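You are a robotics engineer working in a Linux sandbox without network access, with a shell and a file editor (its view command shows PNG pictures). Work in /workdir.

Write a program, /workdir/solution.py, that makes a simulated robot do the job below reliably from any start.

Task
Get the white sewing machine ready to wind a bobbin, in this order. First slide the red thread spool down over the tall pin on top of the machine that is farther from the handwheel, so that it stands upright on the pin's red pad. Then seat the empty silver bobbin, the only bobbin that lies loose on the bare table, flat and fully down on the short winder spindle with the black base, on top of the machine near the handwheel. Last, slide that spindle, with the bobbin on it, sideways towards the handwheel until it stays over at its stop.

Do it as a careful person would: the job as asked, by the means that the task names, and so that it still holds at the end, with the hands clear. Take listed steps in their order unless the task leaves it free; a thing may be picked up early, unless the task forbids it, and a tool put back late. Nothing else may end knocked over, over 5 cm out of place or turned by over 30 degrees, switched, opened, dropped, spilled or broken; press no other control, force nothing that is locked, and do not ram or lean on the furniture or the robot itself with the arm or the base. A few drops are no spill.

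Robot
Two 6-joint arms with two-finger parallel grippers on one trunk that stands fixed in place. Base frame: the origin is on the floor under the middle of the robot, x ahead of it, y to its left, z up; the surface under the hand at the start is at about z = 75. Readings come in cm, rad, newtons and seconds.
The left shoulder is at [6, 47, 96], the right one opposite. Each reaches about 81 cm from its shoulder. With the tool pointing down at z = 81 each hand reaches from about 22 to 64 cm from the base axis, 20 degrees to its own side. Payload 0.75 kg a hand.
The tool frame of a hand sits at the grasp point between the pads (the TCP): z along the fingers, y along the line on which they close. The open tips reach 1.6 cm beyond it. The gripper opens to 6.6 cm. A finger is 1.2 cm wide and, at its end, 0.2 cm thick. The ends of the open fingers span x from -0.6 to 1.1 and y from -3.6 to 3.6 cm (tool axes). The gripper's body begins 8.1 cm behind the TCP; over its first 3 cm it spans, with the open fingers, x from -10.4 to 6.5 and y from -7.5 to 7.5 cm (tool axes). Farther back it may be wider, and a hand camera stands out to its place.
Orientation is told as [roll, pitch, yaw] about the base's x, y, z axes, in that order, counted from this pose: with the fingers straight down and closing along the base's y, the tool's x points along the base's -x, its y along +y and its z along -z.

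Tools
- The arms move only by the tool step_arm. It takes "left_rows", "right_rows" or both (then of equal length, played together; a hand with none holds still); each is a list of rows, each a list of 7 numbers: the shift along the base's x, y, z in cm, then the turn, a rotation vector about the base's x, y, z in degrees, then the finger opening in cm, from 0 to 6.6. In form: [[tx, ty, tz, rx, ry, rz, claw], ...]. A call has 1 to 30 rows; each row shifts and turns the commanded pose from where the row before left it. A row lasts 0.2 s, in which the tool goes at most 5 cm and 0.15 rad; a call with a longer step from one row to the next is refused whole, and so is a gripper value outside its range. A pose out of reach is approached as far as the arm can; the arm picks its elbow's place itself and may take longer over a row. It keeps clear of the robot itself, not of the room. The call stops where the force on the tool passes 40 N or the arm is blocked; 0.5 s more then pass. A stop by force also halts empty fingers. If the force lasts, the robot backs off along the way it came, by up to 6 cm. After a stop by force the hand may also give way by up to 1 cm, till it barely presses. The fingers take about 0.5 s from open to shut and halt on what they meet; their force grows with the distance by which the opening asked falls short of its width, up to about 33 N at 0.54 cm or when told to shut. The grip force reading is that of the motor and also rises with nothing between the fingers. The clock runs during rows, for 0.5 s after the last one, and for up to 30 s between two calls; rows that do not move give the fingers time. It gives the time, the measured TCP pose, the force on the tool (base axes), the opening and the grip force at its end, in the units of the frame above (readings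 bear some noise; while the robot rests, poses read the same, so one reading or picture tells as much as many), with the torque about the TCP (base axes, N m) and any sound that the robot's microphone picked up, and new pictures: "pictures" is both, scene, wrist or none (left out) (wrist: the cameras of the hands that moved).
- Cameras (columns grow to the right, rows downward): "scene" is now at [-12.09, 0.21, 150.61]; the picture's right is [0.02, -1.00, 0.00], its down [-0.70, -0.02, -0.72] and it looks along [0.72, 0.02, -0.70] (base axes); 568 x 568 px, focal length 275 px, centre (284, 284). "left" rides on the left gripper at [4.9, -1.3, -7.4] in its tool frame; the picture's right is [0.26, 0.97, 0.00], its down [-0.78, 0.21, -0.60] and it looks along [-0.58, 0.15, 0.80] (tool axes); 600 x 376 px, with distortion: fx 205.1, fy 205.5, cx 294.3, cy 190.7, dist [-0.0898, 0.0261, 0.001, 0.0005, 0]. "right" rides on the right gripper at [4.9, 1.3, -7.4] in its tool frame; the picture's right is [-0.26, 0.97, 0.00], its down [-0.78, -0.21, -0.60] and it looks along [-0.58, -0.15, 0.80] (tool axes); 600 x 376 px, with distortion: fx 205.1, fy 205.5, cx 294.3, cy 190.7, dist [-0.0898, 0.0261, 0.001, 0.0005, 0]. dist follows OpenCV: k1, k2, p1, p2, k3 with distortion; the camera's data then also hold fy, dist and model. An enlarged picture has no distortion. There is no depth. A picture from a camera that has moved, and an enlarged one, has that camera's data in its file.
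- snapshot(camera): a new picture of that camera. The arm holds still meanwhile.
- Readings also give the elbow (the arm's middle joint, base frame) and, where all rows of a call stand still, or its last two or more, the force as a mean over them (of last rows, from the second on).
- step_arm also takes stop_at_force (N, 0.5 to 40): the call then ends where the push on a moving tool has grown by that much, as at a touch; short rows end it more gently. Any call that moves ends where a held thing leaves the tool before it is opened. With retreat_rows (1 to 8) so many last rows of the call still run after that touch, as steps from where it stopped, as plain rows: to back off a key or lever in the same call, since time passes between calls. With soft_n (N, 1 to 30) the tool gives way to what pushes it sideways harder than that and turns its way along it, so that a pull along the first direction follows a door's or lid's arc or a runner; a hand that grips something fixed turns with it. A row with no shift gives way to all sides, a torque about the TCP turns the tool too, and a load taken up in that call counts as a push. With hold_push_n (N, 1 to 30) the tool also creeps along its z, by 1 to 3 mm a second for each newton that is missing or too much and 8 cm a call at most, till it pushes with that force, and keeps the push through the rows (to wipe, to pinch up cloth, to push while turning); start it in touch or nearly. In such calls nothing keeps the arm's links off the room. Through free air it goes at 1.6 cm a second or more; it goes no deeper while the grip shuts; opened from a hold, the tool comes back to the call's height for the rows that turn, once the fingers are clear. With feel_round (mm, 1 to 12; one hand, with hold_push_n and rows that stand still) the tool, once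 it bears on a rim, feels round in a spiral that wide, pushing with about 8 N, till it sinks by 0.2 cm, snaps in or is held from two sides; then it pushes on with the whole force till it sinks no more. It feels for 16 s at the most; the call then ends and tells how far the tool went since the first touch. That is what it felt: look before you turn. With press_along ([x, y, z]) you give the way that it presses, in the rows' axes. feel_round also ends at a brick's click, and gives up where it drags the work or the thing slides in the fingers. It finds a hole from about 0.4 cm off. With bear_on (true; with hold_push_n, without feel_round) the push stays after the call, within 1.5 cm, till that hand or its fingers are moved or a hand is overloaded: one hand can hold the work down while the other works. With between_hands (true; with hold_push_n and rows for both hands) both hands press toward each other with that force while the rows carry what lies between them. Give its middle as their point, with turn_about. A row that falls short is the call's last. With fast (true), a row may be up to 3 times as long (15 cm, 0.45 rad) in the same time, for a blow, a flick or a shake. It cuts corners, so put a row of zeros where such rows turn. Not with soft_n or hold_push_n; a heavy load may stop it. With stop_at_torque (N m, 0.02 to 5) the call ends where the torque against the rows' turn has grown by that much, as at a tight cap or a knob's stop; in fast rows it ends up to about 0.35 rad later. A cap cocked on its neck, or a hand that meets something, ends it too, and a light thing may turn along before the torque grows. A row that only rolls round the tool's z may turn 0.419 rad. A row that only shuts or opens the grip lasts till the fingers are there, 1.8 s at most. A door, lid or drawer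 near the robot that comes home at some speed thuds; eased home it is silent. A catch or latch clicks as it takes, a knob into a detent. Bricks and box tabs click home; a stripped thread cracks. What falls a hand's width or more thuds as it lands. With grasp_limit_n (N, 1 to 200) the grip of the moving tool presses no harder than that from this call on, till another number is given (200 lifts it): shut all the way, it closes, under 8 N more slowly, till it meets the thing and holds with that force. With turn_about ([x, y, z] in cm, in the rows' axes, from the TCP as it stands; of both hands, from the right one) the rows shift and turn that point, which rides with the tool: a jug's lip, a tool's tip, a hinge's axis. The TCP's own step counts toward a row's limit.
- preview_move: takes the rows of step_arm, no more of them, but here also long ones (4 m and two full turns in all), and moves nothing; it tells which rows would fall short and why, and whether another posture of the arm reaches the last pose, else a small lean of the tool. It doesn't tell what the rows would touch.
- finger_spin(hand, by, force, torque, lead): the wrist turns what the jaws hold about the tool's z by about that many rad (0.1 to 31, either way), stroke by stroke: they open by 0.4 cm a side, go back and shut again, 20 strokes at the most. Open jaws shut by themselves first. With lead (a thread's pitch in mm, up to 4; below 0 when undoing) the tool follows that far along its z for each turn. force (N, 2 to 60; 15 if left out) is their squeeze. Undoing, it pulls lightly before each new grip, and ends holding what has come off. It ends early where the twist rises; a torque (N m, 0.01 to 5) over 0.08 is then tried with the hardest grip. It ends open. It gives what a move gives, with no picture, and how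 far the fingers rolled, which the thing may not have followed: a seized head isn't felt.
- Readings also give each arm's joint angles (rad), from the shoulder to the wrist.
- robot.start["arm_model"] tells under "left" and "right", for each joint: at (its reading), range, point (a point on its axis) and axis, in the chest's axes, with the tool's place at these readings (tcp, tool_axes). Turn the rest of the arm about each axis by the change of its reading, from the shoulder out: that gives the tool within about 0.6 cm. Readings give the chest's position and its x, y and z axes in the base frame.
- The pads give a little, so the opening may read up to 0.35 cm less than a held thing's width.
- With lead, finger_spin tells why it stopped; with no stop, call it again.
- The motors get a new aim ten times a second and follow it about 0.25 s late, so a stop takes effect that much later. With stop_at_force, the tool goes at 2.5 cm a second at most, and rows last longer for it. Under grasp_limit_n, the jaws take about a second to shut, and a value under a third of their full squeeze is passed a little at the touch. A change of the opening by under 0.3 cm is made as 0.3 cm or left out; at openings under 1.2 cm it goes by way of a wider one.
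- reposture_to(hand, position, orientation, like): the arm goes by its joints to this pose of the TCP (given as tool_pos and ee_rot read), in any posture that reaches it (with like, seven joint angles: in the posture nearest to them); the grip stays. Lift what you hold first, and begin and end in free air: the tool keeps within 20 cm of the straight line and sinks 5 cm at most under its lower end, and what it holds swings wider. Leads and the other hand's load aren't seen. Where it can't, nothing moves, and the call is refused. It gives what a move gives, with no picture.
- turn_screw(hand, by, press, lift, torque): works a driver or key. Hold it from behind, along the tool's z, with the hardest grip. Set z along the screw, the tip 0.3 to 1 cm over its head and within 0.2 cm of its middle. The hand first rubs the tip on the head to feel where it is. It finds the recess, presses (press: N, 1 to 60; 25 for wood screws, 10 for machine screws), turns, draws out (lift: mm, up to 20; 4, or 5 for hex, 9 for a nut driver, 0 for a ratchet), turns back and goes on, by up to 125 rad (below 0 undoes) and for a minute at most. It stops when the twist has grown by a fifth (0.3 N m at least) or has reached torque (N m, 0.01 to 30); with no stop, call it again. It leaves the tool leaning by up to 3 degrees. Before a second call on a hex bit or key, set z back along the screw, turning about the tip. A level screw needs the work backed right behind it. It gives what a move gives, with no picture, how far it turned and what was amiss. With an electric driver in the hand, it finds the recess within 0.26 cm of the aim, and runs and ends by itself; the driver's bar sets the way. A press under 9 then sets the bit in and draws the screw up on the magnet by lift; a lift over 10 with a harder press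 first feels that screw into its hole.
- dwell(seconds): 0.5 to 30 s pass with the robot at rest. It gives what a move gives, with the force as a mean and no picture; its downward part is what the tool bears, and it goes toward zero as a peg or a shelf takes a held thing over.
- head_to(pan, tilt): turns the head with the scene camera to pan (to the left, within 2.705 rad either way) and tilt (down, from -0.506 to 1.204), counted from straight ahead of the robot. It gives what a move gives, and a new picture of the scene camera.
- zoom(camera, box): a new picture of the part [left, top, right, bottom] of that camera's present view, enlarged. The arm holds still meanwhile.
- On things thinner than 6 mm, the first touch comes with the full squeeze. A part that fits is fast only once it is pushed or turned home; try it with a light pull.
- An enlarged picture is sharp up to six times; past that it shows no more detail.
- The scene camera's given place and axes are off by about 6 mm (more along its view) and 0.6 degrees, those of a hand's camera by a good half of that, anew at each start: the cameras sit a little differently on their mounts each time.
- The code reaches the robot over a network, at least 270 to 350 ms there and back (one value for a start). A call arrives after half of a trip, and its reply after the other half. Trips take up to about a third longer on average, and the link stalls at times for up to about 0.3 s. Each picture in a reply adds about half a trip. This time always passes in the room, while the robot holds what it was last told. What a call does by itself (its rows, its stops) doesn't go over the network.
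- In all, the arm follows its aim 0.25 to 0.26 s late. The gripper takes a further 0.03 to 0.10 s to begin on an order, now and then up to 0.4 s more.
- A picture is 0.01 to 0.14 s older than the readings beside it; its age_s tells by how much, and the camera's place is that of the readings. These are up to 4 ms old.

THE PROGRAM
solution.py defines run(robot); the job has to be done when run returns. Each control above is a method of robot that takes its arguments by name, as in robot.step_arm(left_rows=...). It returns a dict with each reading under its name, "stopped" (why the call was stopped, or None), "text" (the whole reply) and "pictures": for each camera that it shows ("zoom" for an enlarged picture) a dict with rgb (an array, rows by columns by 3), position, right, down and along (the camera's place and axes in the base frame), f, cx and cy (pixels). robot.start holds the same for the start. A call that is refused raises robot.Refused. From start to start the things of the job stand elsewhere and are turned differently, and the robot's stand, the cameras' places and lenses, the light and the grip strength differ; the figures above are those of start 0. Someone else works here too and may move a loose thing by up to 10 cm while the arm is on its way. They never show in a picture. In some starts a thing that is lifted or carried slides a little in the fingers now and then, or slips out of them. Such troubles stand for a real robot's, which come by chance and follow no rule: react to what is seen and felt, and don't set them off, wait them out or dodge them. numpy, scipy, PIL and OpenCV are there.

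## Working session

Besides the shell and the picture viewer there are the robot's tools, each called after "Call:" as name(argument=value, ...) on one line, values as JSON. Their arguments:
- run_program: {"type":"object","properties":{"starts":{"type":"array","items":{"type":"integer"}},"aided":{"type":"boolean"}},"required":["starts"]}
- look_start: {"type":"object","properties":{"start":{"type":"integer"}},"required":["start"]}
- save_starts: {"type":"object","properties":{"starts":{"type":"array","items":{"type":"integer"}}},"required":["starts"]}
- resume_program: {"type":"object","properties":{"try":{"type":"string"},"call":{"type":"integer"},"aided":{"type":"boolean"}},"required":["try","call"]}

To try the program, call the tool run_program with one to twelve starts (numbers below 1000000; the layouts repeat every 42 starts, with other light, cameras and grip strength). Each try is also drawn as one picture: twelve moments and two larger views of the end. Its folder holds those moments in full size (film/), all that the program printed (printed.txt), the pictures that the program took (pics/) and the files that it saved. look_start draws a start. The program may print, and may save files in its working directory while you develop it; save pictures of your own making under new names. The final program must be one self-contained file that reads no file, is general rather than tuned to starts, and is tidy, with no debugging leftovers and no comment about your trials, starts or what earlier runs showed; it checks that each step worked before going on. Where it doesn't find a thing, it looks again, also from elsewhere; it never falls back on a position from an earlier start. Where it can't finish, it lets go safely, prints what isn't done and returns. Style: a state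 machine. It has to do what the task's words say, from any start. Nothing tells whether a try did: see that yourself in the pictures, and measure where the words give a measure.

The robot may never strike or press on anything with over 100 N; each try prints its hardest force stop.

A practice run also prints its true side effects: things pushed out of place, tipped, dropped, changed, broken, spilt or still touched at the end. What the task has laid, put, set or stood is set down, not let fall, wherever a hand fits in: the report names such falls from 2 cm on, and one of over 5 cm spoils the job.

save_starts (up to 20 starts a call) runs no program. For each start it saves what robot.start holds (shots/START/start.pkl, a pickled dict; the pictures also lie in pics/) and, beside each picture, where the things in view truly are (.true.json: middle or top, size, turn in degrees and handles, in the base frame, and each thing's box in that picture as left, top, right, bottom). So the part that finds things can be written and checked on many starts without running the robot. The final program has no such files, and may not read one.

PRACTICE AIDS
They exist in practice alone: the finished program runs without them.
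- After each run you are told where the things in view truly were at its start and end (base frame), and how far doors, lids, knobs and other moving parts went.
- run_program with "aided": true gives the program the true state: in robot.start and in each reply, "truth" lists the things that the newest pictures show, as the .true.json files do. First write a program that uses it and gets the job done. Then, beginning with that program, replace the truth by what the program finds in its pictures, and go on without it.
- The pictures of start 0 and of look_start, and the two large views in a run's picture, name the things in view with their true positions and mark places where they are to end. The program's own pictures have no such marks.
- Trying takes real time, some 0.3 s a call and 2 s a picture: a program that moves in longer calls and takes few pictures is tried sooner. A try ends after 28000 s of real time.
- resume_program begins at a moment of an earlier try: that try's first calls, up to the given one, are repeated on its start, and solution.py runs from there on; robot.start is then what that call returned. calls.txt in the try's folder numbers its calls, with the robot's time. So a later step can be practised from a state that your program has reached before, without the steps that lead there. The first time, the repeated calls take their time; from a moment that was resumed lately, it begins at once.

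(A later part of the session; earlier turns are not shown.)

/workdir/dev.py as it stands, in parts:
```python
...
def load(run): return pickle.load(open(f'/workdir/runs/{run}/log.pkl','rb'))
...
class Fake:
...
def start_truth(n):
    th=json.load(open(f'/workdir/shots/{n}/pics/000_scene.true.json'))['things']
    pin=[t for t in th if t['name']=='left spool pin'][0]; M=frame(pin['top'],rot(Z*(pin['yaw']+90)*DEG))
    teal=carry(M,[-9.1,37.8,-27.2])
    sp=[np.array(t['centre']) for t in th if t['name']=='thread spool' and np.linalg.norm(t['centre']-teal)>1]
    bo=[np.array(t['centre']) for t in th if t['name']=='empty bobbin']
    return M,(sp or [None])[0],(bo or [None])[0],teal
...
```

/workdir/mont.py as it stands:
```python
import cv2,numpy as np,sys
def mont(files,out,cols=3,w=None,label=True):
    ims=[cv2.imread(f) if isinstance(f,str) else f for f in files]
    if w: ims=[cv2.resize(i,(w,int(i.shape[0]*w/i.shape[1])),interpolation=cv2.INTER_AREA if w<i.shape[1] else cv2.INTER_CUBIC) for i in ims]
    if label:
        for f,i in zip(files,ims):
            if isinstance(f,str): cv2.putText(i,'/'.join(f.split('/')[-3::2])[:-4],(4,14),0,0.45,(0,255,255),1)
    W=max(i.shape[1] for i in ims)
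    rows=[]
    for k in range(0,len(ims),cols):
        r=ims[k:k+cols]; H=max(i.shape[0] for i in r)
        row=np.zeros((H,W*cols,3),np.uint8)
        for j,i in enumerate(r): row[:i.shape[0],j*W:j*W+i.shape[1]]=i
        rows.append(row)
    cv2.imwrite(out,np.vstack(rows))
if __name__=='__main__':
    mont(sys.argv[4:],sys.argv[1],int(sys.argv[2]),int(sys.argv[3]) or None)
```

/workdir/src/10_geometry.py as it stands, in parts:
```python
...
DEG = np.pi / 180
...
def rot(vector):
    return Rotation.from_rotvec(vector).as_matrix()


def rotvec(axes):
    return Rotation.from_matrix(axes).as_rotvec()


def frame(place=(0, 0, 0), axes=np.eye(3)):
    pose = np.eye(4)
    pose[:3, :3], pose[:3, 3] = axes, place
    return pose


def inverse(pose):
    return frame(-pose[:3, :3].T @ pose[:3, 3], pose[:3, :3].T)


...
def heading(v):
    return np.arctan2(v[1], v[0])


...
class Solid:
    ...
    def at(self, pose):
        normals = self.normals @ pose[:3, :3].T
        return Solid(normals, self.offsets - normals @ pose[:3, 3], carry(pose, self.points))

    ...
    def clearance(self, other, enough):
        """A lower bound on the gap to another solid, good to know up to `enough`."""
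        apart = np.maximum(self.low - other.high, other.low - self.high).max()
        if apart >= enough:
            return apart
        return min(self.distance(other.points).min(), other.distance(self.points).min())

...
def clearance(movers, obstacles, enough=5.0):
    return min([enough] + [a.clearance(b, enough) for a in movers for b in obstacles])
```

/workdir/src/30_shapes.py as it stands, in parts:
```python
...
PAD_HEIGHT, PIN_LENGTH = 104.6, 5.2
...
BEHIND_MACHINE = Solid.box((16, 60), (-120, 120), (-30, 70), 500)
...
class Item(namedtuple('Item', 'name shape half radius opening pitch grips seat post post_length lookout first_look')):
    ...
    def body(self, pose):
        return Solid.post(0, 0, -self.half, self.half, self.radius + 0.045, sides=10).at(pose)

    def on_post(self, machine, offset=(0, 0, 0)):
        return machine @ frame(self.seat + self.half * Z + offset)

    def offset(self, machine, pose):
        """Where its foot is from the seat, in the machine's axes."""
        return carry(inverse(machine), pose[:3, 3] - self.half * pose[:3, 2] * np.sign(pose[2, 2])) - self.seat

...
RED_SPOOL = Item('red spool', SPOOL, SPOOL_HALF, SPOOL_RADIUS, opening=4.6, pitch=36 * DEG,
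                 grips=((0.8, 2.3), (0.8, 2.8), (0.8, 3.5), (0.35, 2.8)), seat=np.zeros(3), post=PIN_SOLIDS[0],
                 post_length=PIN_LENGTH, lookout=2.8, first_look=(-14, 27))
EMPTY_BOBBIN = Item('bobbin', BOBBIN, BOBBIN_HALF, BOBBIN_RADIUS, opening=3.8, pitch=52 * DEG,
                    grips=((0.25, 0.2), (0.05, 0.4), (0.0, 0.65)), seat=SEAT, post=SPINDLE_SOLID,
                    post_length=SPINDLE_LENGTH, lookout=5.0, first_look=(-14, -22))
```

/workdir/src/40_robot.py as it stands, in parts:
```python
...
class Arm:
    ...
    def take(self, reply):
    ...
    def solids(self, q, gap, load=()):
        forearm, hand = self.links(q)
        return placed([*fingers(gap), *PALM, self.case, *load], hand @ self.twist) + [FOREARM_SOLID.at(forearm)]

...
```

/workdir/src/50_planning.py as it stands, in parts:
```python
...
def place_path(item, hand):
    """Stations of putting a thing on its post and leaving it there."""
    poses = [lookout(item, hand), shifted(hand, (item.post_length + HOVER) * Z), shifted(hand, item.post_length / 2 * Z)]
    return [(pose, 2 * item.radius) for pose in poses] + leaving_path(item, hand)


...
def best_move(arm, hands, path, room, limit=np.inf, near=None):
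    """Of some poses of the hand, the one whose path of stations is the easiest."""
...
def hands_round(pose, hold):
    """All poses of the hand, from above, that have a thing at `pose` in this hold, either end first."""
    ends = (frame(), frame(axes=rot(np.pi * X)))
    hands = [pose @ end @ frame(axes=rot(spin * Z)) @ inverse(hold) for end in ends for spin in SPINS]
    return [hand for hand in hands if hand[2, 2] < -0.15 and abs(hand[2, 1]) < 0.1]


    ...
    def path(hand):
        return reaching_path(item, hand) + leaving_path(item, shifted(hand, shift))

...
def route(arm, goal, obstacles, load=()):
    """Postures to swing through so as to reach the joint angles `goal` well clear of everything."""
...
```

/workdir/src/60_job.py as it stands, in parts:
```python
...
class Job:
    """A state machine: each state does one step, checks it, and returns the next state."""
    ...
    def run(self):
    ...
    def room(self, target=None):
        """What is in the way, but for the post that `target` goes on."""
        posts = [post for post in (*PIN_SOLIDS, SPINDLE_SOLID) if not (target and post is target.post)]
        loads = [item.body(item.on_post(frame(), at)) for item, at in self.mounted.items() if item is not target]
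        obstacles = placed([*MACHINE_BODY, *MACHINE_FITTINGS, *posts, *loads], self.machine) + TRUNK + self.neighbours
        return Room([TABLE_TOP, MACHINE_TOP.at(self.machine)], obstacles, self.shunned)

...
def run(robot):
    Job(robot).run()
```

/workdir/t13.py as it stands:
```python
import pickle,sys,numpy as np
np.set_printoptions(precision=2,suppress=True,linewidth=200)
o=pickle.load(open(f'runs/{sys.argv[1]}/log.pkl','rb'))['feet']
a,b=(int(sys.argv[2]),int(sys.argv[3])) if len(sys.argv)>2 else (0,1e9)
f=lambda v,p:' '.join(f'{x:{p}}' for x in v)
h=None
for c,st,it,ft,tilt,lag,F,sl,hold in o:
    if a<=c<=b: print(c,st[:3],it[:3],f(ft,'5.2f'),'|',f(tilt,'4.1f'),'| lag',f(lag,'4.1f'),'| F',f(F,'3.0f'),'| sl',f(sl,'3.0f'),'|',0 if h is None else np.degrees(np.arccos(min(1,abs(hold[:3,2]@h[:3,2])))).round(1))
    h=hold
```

Call:
run_program(starts=[1,2,3,13,14,19,29,31,32,33,34,35], aided=true)

```text
start 1: the program ran to its end; ended at 277 s after 146 calls; force stops 0; side effects: none; picture: runs/030_start1/film.png
truly, at the start (base frame, cm): thread spool middle [34.6, 30.3, 77.4], turned 69.0 degrees; left spool pin top [45.1, -1.8, 104.6], turned -90.0 degrees; empty bobbin middle [25.7, -22.4, 75.6], turned -79.0 degrees; winder bobbin seat top [43.3, -10.4, 104.9], turned -90.0 degrees; tension dial middle [40.3, 16.4, 99.0], turned to 60.0 degrees (shut 0.0, open 160.0); handwheel middle [43.3, -17.1, 99.0], turned to -0.0 degrees (shut 0.0, open 360.0); take-up lever middle [39.6, 13.9, 98.6], slid to -0.0 (shut -5.0, open 3.0); thread spool middle [36.0, 36.0, 77.4], turned -90.0 degrees; tailors chalk middle [28.3, -55.0, 75.3], turned -90.0 degrees; stubby screwdriver middle [28.0, 60.0, 76.6], turned -90.0 degrees;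 length dial middle [37.9, -9.3, 99.3], turned to 110.0 degrees (shut 0.0, open 220.0); button middle [44.0, -45.5, 75.2], turned -30.0 degrees; lint brush middle [20.0, 60.1, 75.3], turned -90.0 degrees; button middle [46.5, -51.5, 75.2], turned -60.0 degrees
truly, at the end (base frame, cm): thread spool middle [45.1, -1.8, 107.0], turned -14.0 degrees; left spool pin top [45.1, -1.8, 104.6], turned -90.0 degrees; empty bobbin middle [43.3, -11.2, 105.5], turned -128.0 degrees; winder bobbin seat top [43.3, -11.2, 104.9], turned -90.0 degrees; bobbin winder middle [43.3, -11.2, 104.6], slid to 0.8 (shut 0.0, open 0.8); tension dial middle [40.3, 16.4, 99.0], turned to 60.0 degrees (shut 0.0, open 160.0); handwheel middle [43.3, -17.1, 99.0], turned to -0.6 degrees (shut 0.0, open 360.0); take-up lever middle [39.6, 13.9, 98.6], slid to -0.01 (shut -5.0, open 3.0); stubby screwdriver middle [28.0, 60.0, 76.6], turned -90.0 degrees; tailors chalk middle [28.3, -55.0, 75.3], turned -90.0 degrees
truly, parts that move: tension dial turns from 0 (shut) to 160 (open) degrees: 60 at the start, 60 to 60 on the way, 60 at the end; handwheel turns from 0 (shut) to 360 (open) degrees: -0 at the start, -0.6 to -0 on the way, -0.6 at the end; take-up lever slides from -50 (shut) to 30 (open) mm: -0 at the start, -0.1 to -0 on the way, -0.1 at the end; length dial turns from 0 (shut) to 220 (open) degrees: 110 at the start, 110 to 110 on the way, 110 at the end; bobbin winder slides from 0 (shut) to 8 (open) mm: 0 at the start, 0 to 8 on the way, 8 at the end; needle bar slides from -17 (shut) to 17 (open) mm: 6.3 at the start, 6.3 to 6.3 on the way, 6.3 at the end; presser bar slides from -2 (shut) to 11 (open) mm: 6.4 at the start, 6.4 to 6.4 on the way, 6.4 at the end; feed dogs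 slides from -4 (shut) to 4 (open) mm: -0 at the start, -0 to -0 on the way, -0 at the end
   ! 139 step_arm {'heard': 'click'}
The machine is ready to wind a bobbin.
surv0 insp5 find6 appr8 gras10 carr22 thre27 lowe46 rele56 insp60 find62 appr64 gras65 carr77 thre82 lowe107 rele112 insp116 appr118 gras119 slid135 rele140 insp144

start 2: the program ran to its end; ended at 470 s after 229 calls; force stops 0; side effects: none; picture: runs/030_start2/film.png
truly, at the start (base frame, cm): thread spool middle [33.9, 42.1, 77.4], turned -85.0 degrees; left spool pin top [45.1, 8.2, 104.6], turned -90.0 degrees; empty bobbin middle [32.2, -15.2, 75.6], turned -66.0 degrees; winder bobbin seat top [43.3, -0.4, 104.9], turned -90.0 degrees; tension dial middle [40.3, 26.4, 99.0], turned to 60.0 degrees (shut 0.0, open 160.0); take-up lever middle [39.6, 23.9, 98.6], slid to -0.0 (shut -5.0, open 3.0); carrying handle middle [39.6, 12.5, 105.0], turned to -0.0 degrees (shut 0.0, open 90.0); thread spool middle [36.0, 46.0, 77.4], turned -90.0 degrees; tailors chalk middle [28.3, -45.0, 75.3], turned -90.0 degrees; hemmer foot middle [41.5, 23.9, 83.3], turned -98.0 degrees; extension table middle [42.0, 24.5, 79.9], turned -90.0 degrees; button middle [46.5, -41.5, 75.2], turned -60.0 degrees; button middle [44.0, -35.5, 75.2], turned -30.0 degrees
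truly, at the end (base frame, cm): thread spool middle [45.0, 8.2, 107.0], turned -151.0 degrees; left spool pin top [45.1, 8.2, 104.6], turned -90.0 degrees; empty bobbin middle [43.3, -1.2, 105.5], turned -156.0 degrees; winder bobbin seat top [43.3, -1.2, 104.9], turned -90.0 degrees; bobbin winder middle [43.3, -1.2, 104.6], slid to 0.8 (shut 0.0, open 0.8); tension dial middle [40.3, 26.4, 99.0], turned to 60.0 degrees (shut 0.0, open 160.0); take-up lever middle [39.6, 23.9, 98.6], slid to -0.01 (shut -5.0, open 3.0); carrying handle middle [39.6, 12.5, 105.0], turned to -0.0 degrees (shut 0.0, open 90.0); thread spool middle [36.0, 46.0, 77.4], turned -90.0 degrees; tailors chalk middle [28.3, -45.0, 75.3], turned -90.0 degrees
truly, parts that move: tension dial turns from 0 (shut) to 160 (open) degrees: 60 at the start, 60 to 60 on the way, 60 at the end; take-up lever slides from -50 (shut) to 30 (open) mm: -0 at the start, -0.1 to -0 on the way, -0.1 at the end; carrying handle turns from 0 (shut) to 90 (open) degrees: -0 at the start, -0 to -0 on the way, -0 at the end; bobbin winder slides from 0 (shut) to 8 (open) mm: 0 at the start, 0 to 8 on the way, 8 at the end; needle bar slides from -17 (shut) to 17 (open) mm: 6.3 at the start, 6.3 to 6.3 on the way, 6.3 at the end; length dial turns from 0 (shut) to 220 (open) degrees: 110 at the start, 110 to 110 on the way, 110 at the end; handwheel turns from 0 (shut) to 360 (open) degrees: -0 at the start, -0.7 to -0 on the way, -0.7 at the end; pattern dial turns from 0 (shut) to 280 (open) degrees: 0 at the start, 0 to 0 on the way, 0 at the end
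carry: no free way for the left arm
carry: no free way for the left arm
carry: no free way for the left arm
carry: no free way for the left arm
carry: no free way for the left arm
carry: no free way for the right arm
carry: no free way for the right arm
carry: no free way for the right arm
carry: no free way for the right arm
carry: no free way for the right arm
thread: the bobbin has shifted in the hand
grasp: the bobbin isn't where it was
   ! 223 step_arm {'heard': 'click'}
The machine is ready to wind a bobbin.
surv0 insp5 find6 appr8 gras9 carr22 reco23 carr24 reco25 carr26 reco27 carr28 reco29 carr30 reco31 carr32 thre37 lowe52 rele63 insp67 find69 appr71 gras73 carr88 reco89 carr90 reco91 carr92 reco93 carr94 reco95 carr96 reco97 carr98 thre103 reco109 set_111 rele120 insp124 find127 appr129 gras130 carr144 thre149 lowe178 rele183 insp187 appr189 gras190 reco197 rele197 insp199 appr201 gras202 slid219 rele223 insp227

start 3: the program ran to its end; ended at 306 s after 155 calls; force stops 0; side effects: none; picture: runs/030_start3/film.png
truly, at the start (base frame, cm): thread spool middle [36.2, 31.3, 77.4], turned -125.0 degrees; left spool pin top [45.1, -1.8, 104.6], turned -90.0 degrees; empty bobbin middle [38.6, -26.0, 75.6], turned -45.0 degrees; winder bobbin seat top [43.3, -10.4, 104.9], turned -90.0 degrees; tension dial middle [40.3, 16.4, 99.0], turned to 60.0 degrees (shut 0.0, open 160.0); handwheel middle [43.3, -17.1, 99.0], turned to -0.0 degrees (shut 0.0, open 360.0); thread spool middle [36.0, 36.0, 77.4], turned -90.0 degrees; tailors chalk middle [28.3, -55.0, 75.3], turned -90.0 degrees; stubby screwdriver middle [28.0, 60.0, 76.6], turned -90.0 degrees; length dial middle [37.9, -9.3, 99.3], turned to 110.0 degrees (shut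 0.0, open 220.0); button middle [44.0, -45.5, 75.2], turned -30.0 degrees; lint brush middle [20.0, 60.1, 75.3], turned -90.0 degrees; button middle [46.5, -51.5, 75.2], turned -60.0 degrees
truly, at the end (base frame, cm): thread spool middle [45.0, -1.7, 107.0], turned 158.0 degrees; left spool pin top [45.1, -1.8, 104.6], turned -90.0 degrees; empty bobbin middle [43.3, -11.2, 105.5], turned -108.0 degrees; winder bobbin seat top [43.3, -11.2, 104.9], turned -90.0 degrees; bobbin winder middle [43.3, -11.2, 104.6], slid to 0.8 (shut 0.0, open 0.8); tension dial middle [40.3, 16.4, 99.0], turned to 60.0 degrees (shut 0.0, open 160.0); handwheel middle [43.3, -17.1, 99.0], turned to -0.7 degrees (shut 0.0, open 360.0); stubby screwdriver middle [28.0, 60.0, 76.6], turned -90.0 degrees; tailors chalk middle [28.3, -55.0, 75.3], turned -90.0 degrees
truly, parts that move: tension dial turns from 0 (shut) to 160 (open) degrees: 60 at the start, 60 to 60 on the way, 60 at the end; handwheel turns from 0 (shut) to 360 (open) degrees: -0 at the start, -0.7 to -0 on the way, -0.7 at the end; length dial turns from 0 (shut) to 220 (open) degrees: 110 at the start, 110 to 110 on the way, 110 at the end; bobbin winder slides from 0 (shut) to 8 (open) mm: 0 at the start, 0 to 8 on the way, 8 at the end; take-up lever slides from -50 (shut) to 30 (open) mm: -0 at the start, -0 to -0 on the way, -0 at the end; needle bar slides from -17 (shut) to 17 (open) mm: 6.3 at the start, 6.3 to 6.3 on the way, 6.3 at the end; presser bar slides from -2 (shut) to 11 (open) mm: 6.4 at the start, 6.4 to 6.4 on the way, 6.4 at the end; feed dogs slides from -4 (shut) to 4 (open) mm: -0 at the start, -0 to -0 on the way, -0 at the end
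   ! 149 step_arm {'heard': 'click'}
The machine is ready to wind a bobbin.
surv0 insp5 find6 appr8 gras9 carr26 thre31 lowe51 rele60 insp64 find66 appr68 gras69 carr82 thre87 lowe118 rele124 insp128 appr130 gras131 slid144 rele149 insp153

start 13: the program ran to its end; ended at 301 s after 156 calls; force stops 0; side effects: none; picture: runs/030_start13/film.png
truly, at the start (base frame, cm): thread spool middle [37.0, 40.7, 77.4], turned 24.0 degrees; left spool pin top [45.1, 8.2, 104.6], turned -90.0 degrees; empty bobbin middle [30.3, -8.6, 75.6], turned 150.0 degrees; winder bobbin seat top [43.3, -0.4, 104.9], turned -90.0 degrees; tension dial middle [40.3, 26.4, 99.0], turned to 60.0 degrees (shut 0.0, open 160.0); take-up lever middle [39.6, 23.9, 98.6], slid to -0.0 (shut -5.0, open 3.0); carrying handle middle [39.6, 12.5, 105.0], turned to -0.0 degrees (shut 0.0, open 90.0); thread spool middle [36.0, 46.0, 77.4], turned -90.0 degrees; tailors chalk middle [28.3, -45.0, 75.3], turned -90.0 degrees; hemmer foot middle [41.5, 23.9, 83.3], turned -98.0 degrees; extension table middle [42.0, 24.5, 79.9], turned -90.0 degrees; button middle [46.5, -41.5, 75.2], turned -60.0 degrees; button middle [44.0, -35.5, 75.2], turned -30.0 degrees
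truly, at the end (base frame, cm): thread spool middle [45.0, 8.2, 107.0], turned 46.0 degrees; left spool pin top [45.1, 8.2, 104.6], turned -90.0 degrees; empty bobbin middle [43.3, -1.2, 105.5], turned 128.0 degrees; winder bobbin seat top [43.3, -1.2, 104.9], turned -90.0 degrees; bobbin winder middle [43.3, -1.2, 104.6], slid to 0.8 (shut 0.0, open 0.8); tension dial middle [40.3, 26.4, 99.0], turned to 60.0 degrees (shut 0.0, open 160.0); take-up lever middle [39.6, 23.9, 98.6], slid to -0.01 (shut -5.0, open 3.0); carrying handle middle [39.6, 12.5, 105.0], turned to -0.0 degrees (shut 0.0, open 90.0); thread spool middle [36.0, 46.0, 77.4], turned -90.0 degrees
truly, parts that move: tension dial turns from 0 (shut) to 160 (open) degrees: 60 at the start, 60 to 60 on the way, 60 at the end; take-up lever slides from -50 (shut) to 30 (open) mm: -0 at the start, -0.1 to -0 on the way, -0.1 at the end; carrying handle turns from 0 (shut) to 90 (open) degrees: -0 at the start, -0 to -0 on the way, -0 at the end; bobbin winder slides from 0 (shut) to 8 (open) mm: 0 at the start, 0 to 8 on the way, 8 at the end; needle bar slides from -17 (shut) to 17 (open) mm: 6.3 at the start, 6.3 to 6.3 on the way, 6.3 at the end; presser bar slides from -2 (shut) to 11 (open) mm: 6.4 at the start, 6.4 to 6.4 on the way, 6.4 at the end; feed dogs slides from -4 (shut) to 4 (open) mm: -0 at the start, -0 to -0 on the way, -0 at the end; needle threader lever slides from 0 (shut) to 22 (open) mm: -0 at the start, -0 to -0 on the way, -0 at the end
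   ! 149 step_arm {'heard': 'click'}
The machine is ready to wind a bobbin.
surv0 insp5 find6 appr8 gras9 carr26 thre31 lowe49 rele59 insp63 find65 appr67 gras68 carr84 thre88 lowe115 rele121 insp125 appr127 gras128 slid146 rele150 insp154

start 14: the program ran to its end; ended at 306 s after 166 calls; force stops 0; side effects: none; picture: runs/030_start14/film.png
truly, at the start (base frame, cm): thread spool middle [36.8, 36.4, 77.4], turned -107.0 degrees; left spool pin top [50.1, 3.2, 104.6], turned -90.0 degrees; empty bobbin middle [35.7, -14.7, 75.6], turned 49.0 degrees; winder bobbin seat top [48.3, -5.4, 104.9], turned -90.0 degrees; thread spool middle [41.0, 41.0, 77.4], turned -90.0 degrees; tailors chalk middle [33.3, -50.0, 75.3], turned -90.0 degrees; handwheel middle [48.3, -12.1, 99.0], turned to -0.0 degrees (shut 0.0, open 360.0); carrying handle middle [44.6, 7.5, 105.0], turned to -0.0 degrees (shut 0.0, open 90.0); stubby screwdriver middle [33.0, 65.0, 76.6], turned -90.0 degrees; lint brush middle [25.0, 65.1, 75.3], turned -90.0 degrees
truly, at the end (base frame, cm): thread spool middle [50.1, 3.2, 107.0], turned 169.0 degrees; left spool pin top [50.1, 3.2, 104.6], turned -90.0 degrees; empty bobbin middle [48.3, -6.2, 105.5], turned -3.0 degrees; winder bobbin seat top [48.3, -6.2, 104.9], turned -90.0 degrees; bobbin winder middle [48.3, -6.2, 104.6], slid to 0.8 (shut 0.0, open 0.8)
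truly, parts that move: handwheel turns from 0 (shut) to 360 (open) degrees: -0 at the start, -0.8 to -0 on the way, -0.8 at the end; carrying handle turns from 0 (shut) to 90 (open) degrees: -0 at the start, -0 to -0 on the way, -0 at the end; bobbin winder slides from 0 (shut) to 8 (open) mm: 0 at the start, 0 to 8 on the way, 8 at the end; needle bar slides from -17 (shut) to 17 (open) mm: 6.3 at the start, 6.3 to 6.3 on the way, 6.3 at the end; presser bar slides from -2 (shut) to 11 (open) mm: 6.4 at the start, 6.4 to 6.4 on the way, 6.4 at the end; feed dogs slides from -4 (shut) to 4 (open) mm: -0 at the start, -0 to -0 on the way, -0 at the end; pattern dial turns from 0 (shut) to 280 (open) degrees: 0 at the start, 0 to 0 on the way, 0 at the end; reverse lever slides from 0 (shut) to 11 (open) mm: -0 at the start, -0 to -0 on the way, -0 at the end
   ! 160 step_arm {'heard': 'click'}
The machine is ready to wind a bobbin.
surv0 insp5 find6 appr8 gras9 carr23 thre28 lowe44 rele54 insp58 find60 appr62 gras63 carr78 thre83 lowe128 rele133 insp137 appr139 gras140 slid156 rele160 insp164

start 19: the program ran to its end; ended at 394 s after 202 calls; force stops 0; side effects: none; picture: runs/030_start19/film.png
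truly, at the start (base frame, cm): thread spool middle [36.6, 37.3, 77.4], turned 143.0 degrees; left spool pin top [50.1, 3.2, 104.6], turned -90.0 degrees; empty bobbin middle [33.4, -20.3, 75.6], turned -148.0 degrees; winder bobbin seat top [48.3, -5.4, 104.9], turned -90.0 degrees; tension dial middle [45.3, 21.4, 99.0], turned to 60.0 degrees (shut 0.0, open 160.0); thread spool middle [41.0, 41.0, 77.4], turned -90.0 degrees; tailors chalk middle [33.3, -50.0, 75.3], turned -90.0 degrees; handwheel middle [48.3, -12.1, 99.0], turned to -0.0 degrees (shut 0.0, open 360.0); stubby screwdriver middle [33.0, 65.0, 76.6], turned -90.0 degrees; carrying handle middle [44.6, 7.5, 105.0], turned to -0.0 degrees (shut 0.0, open 90.0); lint brush middle [25.0, 65.1, 75.3], turned -90.0 degrees
truly, at the end (base frame, cm): thread spool middle [50.0, 3.2, 107.0], turned 71.0 degrees; left spool pin top [50.1, 3.2, 104.6], turned -90.0 degrees; empty bobbin middle [48.3, -6.2, 105.5], turned 143.0 degrees; winder bobbin seat top [48.3, -6.2, 104.9], turned -90.0 degrees; bobbin winder middle [48.3, -6.2, 104.6], slid to 0.8 (shut 0.0, open 0.8); tension dial middle [45.3, 21.4, 99.0], turned to 60.0 degrees (shut 0.0, open 160.0); tailors chalk middle [33.3, -50.0, 75.3], turned -90.0 degrees
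truly, parts that move: tension dial turns from 0 (shut) to 160 (open) degrees: 60 at the start, 60 to 60 on the way, 60 at the end; handwheel turns from 0 (shut) to 360 (open) degrees: -0 at the start, -0.7 to -0 on the way, -0.7 at the end; carrying handle turns from 0 (shut) to 90 (open) degrees: -0 at the start, -0 to -0 on the way, -0 at the end; bobbin winder slides from 0 (shut) to 8 (open) mm: 0 at the start, 0 to 8 on the way, 8 at the end; needle bar slides from -17 (shut) to 17 (open) mm: 6.3 at the start, 6.3 to 6.3 on the way, 6.3 at the end; presser bar slides from -2 (shut) to 11 (open) mm: 6.4 at the start, 6.4 to 6.4 on the way, 6.4 at the end; feed dogs slides from -4 (shut) to 4 (open) mm: -0 at the start, -0 to -0 on the way, -0 at the end; pattern dial turns from 0 (shut) to 280 (open) degrees: 0 at the start, 0 to 0 on the way, 0 at the end
carry: the red spool has shifted in the hand
carry: no free way for the right arm
carry: no free way for the right arm
carry: no free way for the right arm
carry: no free way for the right arm
carry: no free way for the right arm
carry: no free way for the right arm
   ! 196 step_arm {'heard': 'click'}
The machine is ready to wind a bobbin.
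surv0 insp5 find6 appr8 gras9 carr27 reco31 carr32 thre36 lowe55 rele64 insp68 find70 appr72 gras73 carr86 reco87 carr88 reco89 carr90 reco91 carr92 reco93 carr94 reco95 carr96 reco97 set_98 rele106 insp110 find112 appr114 gras116 carr130 thre134 lowe161 rele166 insp170 appr172 gras173 slid188 rele196 insp200

start 29: the program ran to its end; ended at 316 s after 159 calls; force stops 0; side effects: none; picture: runs/030_start29/film.png
truly, at the start (base frame, cm): thread spool middle [52.9, 41.9, 77.4], turned 123.0 degrees; left spool pin top [55.1, 8.2, 104.6], turned -90.0 degrees; empty bobbin middle [46.5, -11.1, 75.6], turned 71.0 degrees; winder bobbin seat top [53.3, -0.4, 104.9], turned -90.0 degrees; tension dial middle [50.3, 26.4, 99.0], turned to 60.0 degrees (shut 0.0, open 160.0); carrying handle middle [49.6, 12.5, 105.0], turned to -0.0 degrees (shut 0.0, open 90.0); tailors chalk middle [38.3, -45.0, 75.3], turned -90.0 degrees; thread spool middle [46.0, 46.0, 77.4], turned -90.0 degrees
truly, at the end (base frame, cm): thread spool middle [55.1, 8.2, 107.0], turned -167.0 degrees; left spool pin top [55.1, 8.2, 104.6], turned -90.0 degrees; empty bobbin middle [53.3, -1.2, 105.5], turned 18.0 degrees; winder bobbin seat top [53.3, -1.2, 104.9], turned -90.0 degrees; bobbin winder middle [53.3, -1.2, 104.6], slid to 0.8 (shut 0.0, open 0.8); tension dial middle [50.3, 26.4, 99.0], turned to 60.0 degrees (shut 0.0, open 160.0)
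truly, parts that move: tension dial turns from 0 (shut) to 160 (open) degrees: 60 at the start, 60 to 60 on the way, 60 at the end; carrying handle turns from 0 (shut) to 90 (open) degrees: -0 at the start, -0 to -0 on the way, -0 at the end; bobbin winder slides from 0 (shut) to 8 (open) mm: 0 at the start, 0 to 8 on the way, 8 at the end; take-up lever slides from -50 (shut) to 30 (open) mm: -0 at the start, -0.1 to -0 on the way, -0.1 at the end; needle threader lever slides from 0 (shut) to 22 (open) mm: -0 at the start, -0 to -0 on the way, -0 at the end; needle bar carrier slides from -3 (shut) to 3 (open) mm: 0 at the start, 0 to 0 on the way, 0 at the end; presser bar slides from -2 (shut) to 11 (open) mm: 6.4 at the start, 6.4 to 6.4 on the way, 6.4 at the end; needle bar slides from -17 (shut) to 17 (open) mm: 6.3 at the start, 6.3 to 6.3 on the way, 6.3 at the end
grasp: the bobbin isn't where it was
   ! 153 step_arm {'heard': 'click'}
The machine is ready to wind a bobbin.
surv0 insp5 find6 appr8 gras9 carr25 thre30 lowe47 rele56 insp60 find62 appr64 gras65 reco69 rele69 insp71 find73 appr75 gras76 carr92 thre96 lowe121 rele126 insp130 appr132 gras133 slid148 rele153 insp157

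start 31: the program ran to its end; ended at 296 s after 150 calls; force stops 0; side effects: none; picture: runs/030_start31/film.png
truly, at the start (base frame, cm): thread spool middle [31.3, 46.1, 77.4], turned -171.0 degrees; left spool pin top [50.1, 13.2, 104.6], turned -90.0 degrees; empty bobbin middle [30.6, -7.3, 75.6], turned -2.0 degrees; winder bobbin seat top [48.3, 4.6, 104.9], turned -90.0 degrees; tension dial middle [45.3, 31.4, 99.0], turned to 60.0 degrees (shut 0.0, open 160.0); carrying handle middle [44.6, 17.5, 105.0], turned to -0.0 degrees (shut 0.0, open 90.0); thread spool middle [41.0, 51.0, 77.4], turned -90.0 degrees; hemmer foot middle [46.5, 28.9, 83.3], turned -98.0 degrees; tailors chalk middle [33.3, -40.0, 75.3], turned -90.0 degrees; extension table middle [47.0, 29.5, 79.9], turned -90.0 degrees
truly, at the end (base frame, cm): thread spool middle [50.1, 13.3, 107.0], turned 89.0 degrees; left spool pin top [50.1, 13.2, 104.6], turned -90.0 degrees; empty bobbin middle [48.3, 3.8, 105.5], turned -73.0 degrees; winder bobbin seat top [48.3, 3.8, 104.9], turned -90.0 degrees; bobbin winder middle [48.3, 3.8, 104.6], slid to 0.8 (shut 0.0, open 0.8); tension dial middle [45.3, 31.4, 99.0], turned to 60.0 degrees (shut 0.0, open 160.0); carrying handle middle [44.6, 17.5, 105.0], turned to -0.0 degrees (shut 0.0, open 90.0); thread spool middle [41.0, 51.0, 77.4], turned -90.0 degrees
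truly, parts that move: tension dial turns from 0 (shut) to 160 (open) degrees: 60 at the start, 60 to 60 on the way, 60 at the end; carrying handle turns from 0 (shut) to 90 (open) degrees: -0 at the start, -0 to -0 on the way, -0 at the end; bobbin winder slides from 0 (shut) to 8 (open) mm: 0 at the start, 0 to 8 on the way, 8 at the end; needle bar slides from -17 (shut) to 17 (open) mm: 6.3 at the start, 6.3 to 6.3 on the way, 6.3 at the end; presser bar slides from -2 (shut) to 11 (open) mm: 6.4 at the start, 6.4 to 6.4 on the way, 6.4 at the end; pattern dial turns from 0 (shut) to 280 (open) degrees: 0 at the start, 0 to 0 on the way, 0 at the end; reverse lever slides from 0 (shut) to 11 (open) mm: -0 at the start, -0 to -0 on the way, -0 at the end; length dial turns from 0 (shut) to 220 (open) degrees: 110 at the start, 110 to 110 on the way, 110 at the end
   ! 117 step_arm {'heard': 'click'}
   ! 143 step_arm {'heard': 'click'}
The machine is ready to wind a bobbin.
surv0 insp5 find6 appr8 gras10 carr22 thre27 lowe42 rele52 insp56 find58 appr60 gras62 carr78 thre83 lowe110 rele115 insp119 appr121 gras122 slid139 rele144 insp148

start 32: the program ran to its end; ended at 305 s after 168 calls; force stops 0; side effects: none; picture: runs/030_start32/film.png
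truly, at the start (base frame, cm): thread spool middle [34.3, 43.5, 77.4], turned 42.0 degrees; left spool pin top [50.1, 13.2, 104.6], turned -90.0 degrees; empty bobbin middle [38.5, -4.9, 75.6], turned 80.0 degrees; winder bobbin seat top [48.3, 4.6, 104.9], turned -90.0 degrees; carrying handle middle [44.6, 17.5, 105.0], turned to -0.0 degrees (shut 0.0, open 90.0); thread spool middle [41.0, 51.0, 77.4], turned -90.0 degrees; tailors chalk middle [33.3, -40.0, 75.3], turned -90.0 degrees; extension table middle [47.0, 29.5, 79.9], turned -90.0 degrees
truly, at the end (base frame, cm): thread spool middle [50.2, 13.3, 107.0], turned 113.0 degrees; left spool pin top [50.1, 13.2, 104.6], turned -90.0 degrees; empty bobbin middle [48.3, 3.8, 105.5], turned 47.0 degrees; winder bobbin seat top [48.3, 3.8, 104.9], turned -90.0 degrees; bobbin winder middle [48.3, 3.8, 104.6], slid to 0.8 (shut 0.0, open 0.8); carrying handle middle [44.6, 17.5, 105.0], turned to -0.0 degrees (shut 0.0, open 90.0); thread spool middle [41.0, 51.0, 77.4], turned -90.0 degrees
truly, parts that move: carrying handle turns from 0 (shut) to 90 (open) degrees: -0 at the start, -0 to -0 on the way, -0 at the end; bobbin winder slides from 0 (shut) to 8 (open) mm: 0 at the start, 0 to 8 on the way, 8 at the end; tension dial turns from 0 (shut) to 160 (open) degrees: 60 at the start, 60 to 60 on the way, 60 at the end; take-up lever slides from -50 (shut) to 30 (open) mm: -0 at the start, -0 to -0 on the way, -0 at the end; needle bar slides from -17 (shut) to 17 (open) mm: 6.3 at the start, 6.3 to 6.3 on the way, 6.3 at the end; presser bar slides from -2 (shut) to 11 (open) mm: 6.4 at the start, 6.4 to 6.4 on the way, 6.4 at the end; feed dogs slides from -4 (shut) to 4 (open) mm: -0 at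 the start, -0 to -0 on the way, -0 at the end; pattern dial turns from 0 (shut) to 280 (open) degrees: 0 at the start, 0 to 0 on the way, 0 at the end
   ! 162 step_arm {'heard': 'click'}
The machine is ready to wind a bobbin.
surv0 insp6 find7 appr9 gras10 carr28 thre33 lowe52 rele62 insp66 find68 appr70 gras72 carr87 thre92 lowe129 rele134 insp138 appr140 gras141 slid156 rele162 insp166

start 33: the program ran to its end; ended at 307 s after 166 calls; force stops 0; side effects: none; picture: runs/030_start33/film.png
truly, at the start (base frame, cm): thread spool middle [29.0, 19.1, 77.4], turned 90.0 degrees; left spool pin top [45.1, -1.8, 104.6], turned -90.0 degrees; empty bobbin middle [36.1, -25.5, 75.6], turned -137.0 degrees; winder bobbin seat top [43.3, -10.4, 104.9], turned -90.0 degrees; handwheel middle [43.3, -17.1, 99.0], turned to -0.0 degrees (shut 0.0, open 360.0); tension dial middle [40.3, 16.4, 99.0], turned to 60.0 degrees (shut 0.0, open 160.0); thread spool middle [36.0, 36.0, 77.4], turned -90.0 degrees; tailors chalk middle [28.3, -55.0, 75.3], turned -90.0 degrees; length dial middle [37.9, -9.3, 99.3], turned to 110.0 degrees (shut 0.0, open 220.0); stubby screwdriver middle [28.0, 60.0, 76.6], turned -90.0 degrees; button middle [44.0, -45.5, 75.2], turned -30.0 degrees; lint brush middle [20.0, 60.1, 75.3], turned -90.0 degrees; button middle [46.5, -51.5, 75.2], turned -60.0 degrees
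truly, at the end (base frame, cm): thread spool middle [45.0, -1.9, 107.0], turned 137.0 degrees; left spool pin top [45.1, -1.8, 104.6], turned -90.0 degrees; empty bobbin middle [43.3, -11.2, 105.5], turned 162.0 degrees; winder bobbin seat top [43.3, -11.2, 104.9], turned -90.0 degrees; bobbin winder middle [43.3, -11.2, 104.6], slid to 0.8 (shut 0.0, open 0.8); tension dial middle [40.3, 16.4, 99.0], turned to 60.0 degrees (shut 0.0, open 160.0); handwheel middle [43.3, -17.1, 99.0], turned to -0.5 degrees (shut 0.0, open 360.0); stubby screwdriver middle [28.0, 60.0, 76.6], turned -90.0 degrees
truly, parts that move: handwheel turns from 0 (shut) to 360 (open) degrees: -0 at the start, -0.5 to -0 on the way, -0.5 at the end; tension dial turns from 0 (shut) to 160 (open) degrees: 60 at the start, 60 to 60 on the way, 60 at the end; length dial turns from 0 (shut) to 220 (open) degrees: 110 at the start, 110 to 110 on the way, 110 at the end; bobbin winder slides from 0 (shut) to 8 (open) mm: 0 at the start, 0 to 8 on the way, 8 at the end; needle bar slides from -17 (shut) to 17 (open) mm: 6.3 at the start, 6.3 to 6.3 on the way, 6.3 at the end; presser bar slides from -2 (shut) to 11 (open) mm: 6.4 at the start, 6.4 to 6.4 on the way, 6.4 at the end; feed dogs slides from -4 (shut) to 4 (open) mm: -0 at the start, -0 to -0 on the way, -0 at the end; carrying handle turns from 0 (shut) to 90 (open) degrees: -0 at the start, -0 to -0 on the way, -0 at the end
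grasp: the bobbin isn't where it was
   ! 160 step_arm {'heard': 'click'}
The machine is ready to wind a bobbin.
surv0 insp5 find6 appr8 gras9 carr28 thre33 lowe52 rele62 insp66 find68 appr70 gras71 reco75 rele75 insp77 find79 appr81 gras82 carr96 thre100 lowe125 rele130 insp134 appr136 gras137 slid154 rele160 insp164

start 34: the program ran to its end; ended at 269 s after 143 calls; force stops 0; side effects: none; picture: runs/030_start34/film.png
truly, at the start (base frame, cm): thread spool middle [29.6, 17.9, 77.4], turned -166.0 degrees; left spool pin top [45.1, -1.8, 104.6], turned -90.0 degrees; empty bobbin middle [29.7, -29.3, 75.6], turned -12.0 degrees; winder bobbin seat top [43.3, -10.4, 104.9], turned -90.0 degrees; tension dial middle [40.3, 16.4, 99.0], turned to 60.0 degrees (shut 0.0, open 160.0); handwheel middle [43.3, -17.1, 99.0], turned to -0.0 degrees (shut 0.0, open 360.0); take-up lever middle [39.6, 13.9, 98.6], slid to -0.0 (shut -5.0, open 3.0); thread spool middle [36.0, 36.0, 77.4], turned -90.0 degrees; tailors chalk middle [28.3, -55.0, 75.3], turned -90.0 degrees; length dial middle [37.9, -9.3, 99.3], turned to 110.0 degrees (shut 0.0, open 220.0); stubby screwdriver middle [28.0, 60.0, 76.6], turned -90.0 degrees; button middle [44.0, -45.5, 75.2], turned -30.0 degrees; lint brush middle [20.0, 60.1, 75.3], turned -90.0 degrees; button middle [46.5, -51.5, 75.2], turned -60.0 degrees
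truly, at the end (base frame, cm): thread spool middle [45.1, -1.7, 107.0], turned -118.0 degrees; left spool pin top [45.1, -1.8, 104.6], turned -90.0 degrees; empty bobbin middle [43.3, -11.2, 105.5], turned -90.0 degrees; winder bobbin seat top [43.3, -11.2, 104.9], turned -90.0 degrees; bobbin winder middle [43.3, -11.2, 104.6], slid to 0.8 (shut 0.0, open 0.8); tension dial middle [40.3, 16.4, 99.0], turned to 60.0 degrees (shut 0.0, open 160.0); handwheel middle [43.3, -17.0, 99.0], turned to -0.7 degrees (shut 0.0, open 360.0); take-up lever middle [39.6, 13.9, 98.6], slid to -0.01 (shut -5.0, open 3.0); tailors chalk middle [28.3, -55.0, 75.3], turned -90.0 degrees; winder spindle middle [43.3, -11.2, 105.3], turned to 3.6 degrees (shut 0.0, open 360.0)
truly, parts that move: tension dial turns from 0 (shut) to 160 (open) degrees: 60 at the start, 60 to 60 on the way, 60 at the end; handwheel turns from 0 (shut) to 360 (open) degrees: -0 at the start, -0.7 to -0 on the way, -0.7 at the end; take-up lever slides from -50 (shut) to 30 (open) mm: -0 at the start, -0.1 to -0 on the way, -0.1 at the end; length dial turns from 0 (shut) to 220 (open) degrees: 110 at the start, 110 to 110 on the way, 110 at the end; bobbin winder slides from 0 (shut) to 8 (open) mm: 0 at the start, 0 to 8 on the way, 8 at the end; needle bar slides from -17 (shut) to 17 (open) mm: 6.3 at the start, 6.3 to 6.3 on the way, 6.3 at the end; presser bar slides from -2 (shut) to 11 (open) mm: 6.4 at the start, 6.4 to 6.4 on the way, 6.4 at the end; feed dogs slides from -4 (shut) to 4 (open) mm: -0 at the start, -0 to -0 on the way, -0 at the end
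   ! 137 step_arm {'heard': 'click'}
The machine is ready to wind a bobbin.
surv0 insp5 find6 appr8 gras9 carr21 thre26 lowe43 rele53 insp57 find59 appr61 gras63 carr75 thre80 lowe103 rele108 insp112 appr114 gras115 slid130 rele137 insp141

start 35: the program ran to its end; ended at 399 s after 238 calls; force stops 0; side effects: none; picture: runs/030_start35/film.png
truly, at the start (base frame, cm): thread spool middle [33.1, 26.3, 77.4], turned 58.0 degrees; left spool pin top [50.1, -6.8, 104.6], turned -90.0 degrees; empty bobbin middle [37.4, -30.0, 75.6], turned -10.0 degrees; winder bobbin seat top [48.3, -15.4, 104.9], turned -90.0 degrees; handwheel middle [48.3, -22.1, 99.0], turned to -0.0 degrees (shut 0.0, open 360.0); length dial middle [42.9, -14.3, 99.3], turned to 110.0 degrees (shut 0.0, open 220.0); stubby screwdriver middle [33.0, 55.0, 76.6], turned -90.0 degrees; lint brush middle [25.0, 55.1, 75.3], turned -90.0 degrees; tension dial middle [45.3, 11.4, 99.0], turned to 60.0 degrees (shut 0.0, open 160.0); tailors chalk middle [33.3, -60.0, 75.3], turned -90.0 degrees; pattern dial middle [41.7, -14.3, 90.0], turned to 0.0 degrees (shut 0.0, open 280.0); thread spool middle [41.0, 31.0, 77.4], turned -90.0 degrees
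truly, at the end (base frame, cm): thread spool middle [50.0, -6.9, 107.0], turned -54.0 degrees; left spool pin top [50.1, -6.8, 104.6], turned -90.0 degrees; empty bobbin middle [48.3, -16.2, 105.5], turned -78.0 degrees; winder bobbin seat top [48.3, -16.2, 104.9], turned -90.0 degrees; bobbin winder middle [48.3, -16.2, 104.6], slid to 0.8 (shut 0.0, open 0.8); handwheel middle [48.3, -22.1, 99.0], turned to -1.4 degrees (shut 0.0, open 360.0); winder spindle middle [48.3, -16.2, 105.3], turned to 24.0 degrees (shut 0.0, open 360.0); length dial middle [42.9, -14.3, 99.3], turned to 110.0 degrees (shut 0.0, open 220.0); stubby screwdriver middle [33.0, 55.0, 76.6], turned -90.0 degrees
truly, parts that move: handwheel turns from 0 (shut) to 360 (open) degrees: -0 at the start, -1.4 to -0 on the way, -1.4 at the end; length dial turns from 0 (shut) to 220 (open) degrees: 110 at the start, 110 to 110 on the way, 110 at the end; tension dial turns from 0 (shut) to 160 (open) degrees: 60 at the start, 60 to 60 on the way, 60 at the end; pattern dial turns from 0 (shut) to 280 (open) degrees: 0 at the start, 0 to 0 on the way, 0 at the end; bobbin winder slides from 0 (shut) to 8 (open) mm: 0 at the start, 0 to 8 on the way, 8 at the end; winder spindle turns from 0 (shut) to 360 (open) degrees: -0 at the start, -0 to 25.3 on the way, 24 at the end; needle bar slides from -17 (shut) to 17 (open) mm: 6.3 at the start, 6 to 6.3 on the way, 6 at the end; feed dogs slides from -4 (shut) to 4 (open) mm: -0 at the start, -0 to -0 on the way, -0 at the end
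thread: the red spool missed its post
   ! 231 step_arm {'heard': 'click'}
The machine is ready to wind a bobbin.
surv0 insp5 find6 appr8 gras10 carr23 thre27 reco93 carr95 thre99 lowe129 rele140 insp144 find147 appr149 gras150 carr165 thre170 lowe197 rele202 insp206 appr208 gras209 slid227 rele232 insp236
```

```bash
cd /workdir && cat > t23.py <<'EOF'
from dev import *
import time
def setup(run,call,side,item):
    n=int(run.split('start')[1]); L=load(run)
    st=pickle.load(open(f'shots/{n%42}/start.pkl','rb')); job=Job(Fake(st))
    v=[v for v in L['views'] if v['call']<=8 and v['fits'] and 'pad' in max(v['fits'],key=lambda f:f['quality'])['support']][0]
    f=max(v['fits'],key=lambda f:f['quality'])['pose']; job.machine=frame([*f[:2,3],PAD_HEIGHT],rot(heading(f[:3,0])*Z))
    r=[r for nm,kw,r in L['log'][:call] if nm=='step_arm'][-1]
    for a in job.arms: a.take(r); a.aim=a.reading
    arm=job.arm=job.arms[side=='right']; arm.claw=0; job.item=item
    v=[v for v in L['views'] if v['call']==call][0]; f=max(v['fits'],key=lambda f:f['quality'])
    cam=v['pose']; arm.twist=frame(axes=(inverse(arm.reading)@cam@inverse(arm.mount))[:3,:3])
    job.hold=inverse(arm.pose)@f['pose']
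    if item is EMPTY_BOBBIN: job.mounted[RED_SPOOL]=np.zeros(3)
    else: job.neighbours=[RED_SPOOL.body(frame(start_truth(n%42)[3]))]
    return job,arm
if __name__=='__main__':
  for a in (('030_start2',23,'left',RED_SPOOL),('030_start2',89,'right',EMPTY_BOBBIN),('030_start19',87,'right',EMPTY_BOBBIN)):
    job,arm=setup(*a); item=job.item
    move=best_move(arm,hands_round(item.on_post(job.machine),job.hold),lambda h:place_path(item,h),job.room(item),near=arm.joints)
    print(a[:3],arm.place,arm.joints,'goal',move.joints[0],'twist',rotvec(arm.twist[:3,:3])/DEG)
    other=[x for x in job.arms if x is not arm][0]; floors,obstacles,*_=job.room(); obstacles+=[*floors,BEHIND_MACHINE.at(job.machine),*other.solids(other.joints,other.gap)]; ld=[item.body(job.hold)]
    for q in (arm.joints,move.joints[0]):
        S=arm.solids(q,arm.gap,ld); print('  ',sorted((round(float(s.clearance(o,4)),2),i,j) for i,s in enumerate(S) for j,o in enumerate(obstacles))[:4],len(obstacles))
    t=time.time()
    try: print('  ',len(route(arm,move.joints[0],obstacles,ld)),time.time()-t)
    except Setback as e: print('  ',e,time.time()-t)
EOF
python3 t23.py; python3 t13.py 030_start31 100 118 | cut -c1-120;  python3 - <<'EOF'
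import os,sys
sys.path.insert(0,'/workdir'); os.chdir('/workdir')
from dev import *
L=load('030_start31')
for k in range(112,120):
    n,kw,r=L['log'][k]
    if n=='step_arm': print(k+1,list(kw)[0],r['left_tool_pos'],r['left_finger_gap'],r['left_force'],r.get('heard'))
for run in('030_start31',):
  for v in load(run)['views']:
    if v['call'] in(121,150):
        top=max([f for f in v['fits'] if 'pad' in f['support']],key=lambda f:f['quality']); b=max([f for f in v['fits'] if 'pad' not in f['support'] and 'thread' not in f['support']],key=lambda f:f['quality'])
        print(v['call'],round(top['quality'],2),top['pose'][:3,3],round(b['quality'],2),EMPTY_BOBBIN.offset(top['pose'],b['pose']))
EOF
```

```text
('030_start2', 23, 'left') [33.51 43.86 84.78] [ 0.461 -0.091  2.672 -1.285  0.515  2.142] goal [ 0.801  0.209  1.058 -0.042  1.265  0.125] twist [-1.796 -1.695  1.398]
   [(1.22, 8, 15), (3.17, 2, 15), (3.18, 0, 15), (3.75, 6, 13)] 28
   [(2.8, 8, 9), (4.88, 8, 10), (5.06, 2, 9), (5.06, 2, 10)] 28
   3 0.24873042106628418
('030_start2', 89, 'right') [ 33.34 -14.6   83.41] [ 0.564  0.768  1.431  0.695  1.569 -2.489] goal [ 0.676  0.374  1.056  0.696  1.137 -1.034] twist [-1.731  2.06   2.492]
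   [(2.46, 4, 1), (2.62, 4, 3), (3.21, 6, 3), (3.29, 4, 0)] 28
   [(4.97, 8, 10), (5.0, 8, 11), (5.14, 0, 10), (5.15, 2, 10)] 28
   no free way for the right arm 0.7678148746490479
('030_start19', 87, 'right') [ 33.75 -20.61  82.74] [ 0.461  0.618  1.679  0.613  1.395 -2.435] goal [ 0.616  0.364  1.011  0.461  1.147 -0.646] twist [ 1.276 -0.08  -0.803]
   [(3.07, 4, 3), (3.33, 4, 1), (4.11, 6, 3), (4.14, 4, 0)] 28
   [(4.28, 8, 10), (4.54, 2, 10), (4.68, 0, 10), (4.71, 1, 10)] 28
   no free way for the right arm 0.7740471363067627
101 thr bob  0.02 -0.31 -0.03 |  0.5 -6.1 | lag  0.3 -0.2 -1.0 | F  24 -13  13 | sl   4   2  11 | 0.1
103 thr bob  0.02 -0.30 -0.02 |  0.4 -6.1 | lag  0.3 -0.3 -0.9 | F  25 -14  13 | sl   4   0  11 | 0.0
105 thr bob -0.03 -0.29 -0.01 |  0.3 -6.0 | lag  0.3 -0.4 -0.9 | F  25 -15  13 | sl   5  -2  11 | 0.1
107 thr bob -0.09 -0.26 -0.00 |  0.5 -6.0 | lag  0.2 -0.5 -0.8 | F   0  -1  -0 | sl   2  -2  -0 | 0.0
109 thr bob -0.01  0.01 -0.20 |  0.8 -6.0 | lag  0.2 -0.3 -0.9 | F  13  -8   6 | sl   3  -3   5 | 0.1
111 low bob -0.02  0.00 -0.37 |  0.9 -6.1 | lag  0.2 -0.2 -0.9 | F   4  -2   2 | sl  -0  -0   2 | 0.1
113 low bob  0.01  0.01 -1.39 |  0.7 -0.3 | lag  0.4 -0.4 -2.4 | F  16  -9   2 | sl   3 -19   2 | 0.1
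114 low bob -0.03 -0.01 -1.41 | -0.2  0.4 | lag  0.4 -0.5 -2.0 | F  28 -14   8 | sl   3 -19   8 | 0.0
115 low bob -0.08 -0.08 -1.43 | -1.2 -0.0 | lag  0.2 -0.2  0.1 | F  27 -13  15 | sl   2   5  16 | 0.0
114 right_rows [27.89, 51.02, 119.88] 3.31 [1.4, -0.9, 0.6] None
115 right_rows [27.89, 51.01, 119.89] 3.31 [-0.3, -0.5, 0.8] None
116 right_rows [27.89, 51.01, 119.89] 3.31 [1.0, 0.8, -0.2] None
117 right_rows [27.89, 51.01, 119.89] 3.31 [1.0, 0.9, 0.1] click
118 right_rows [27.89, 51.01, 119.89] 3.31 [-0.4, -0.2, 0.5] None
119 right_rows [27.89, 51.01, 119.89] 3.31 [0.1, 0.0, -0.5] None
120 right_rows [27.88, 51.01, 119.89] 3.31 [0.6, -0.2, -0.2] None
121 0.63 [ 49.852  12.183 105.596] 0.73 [-0.003  0.011  0.005]
150 0.62 [ 49.835  12.182 105.611] 0.71 [-0.001 -0.802  0.023]
```

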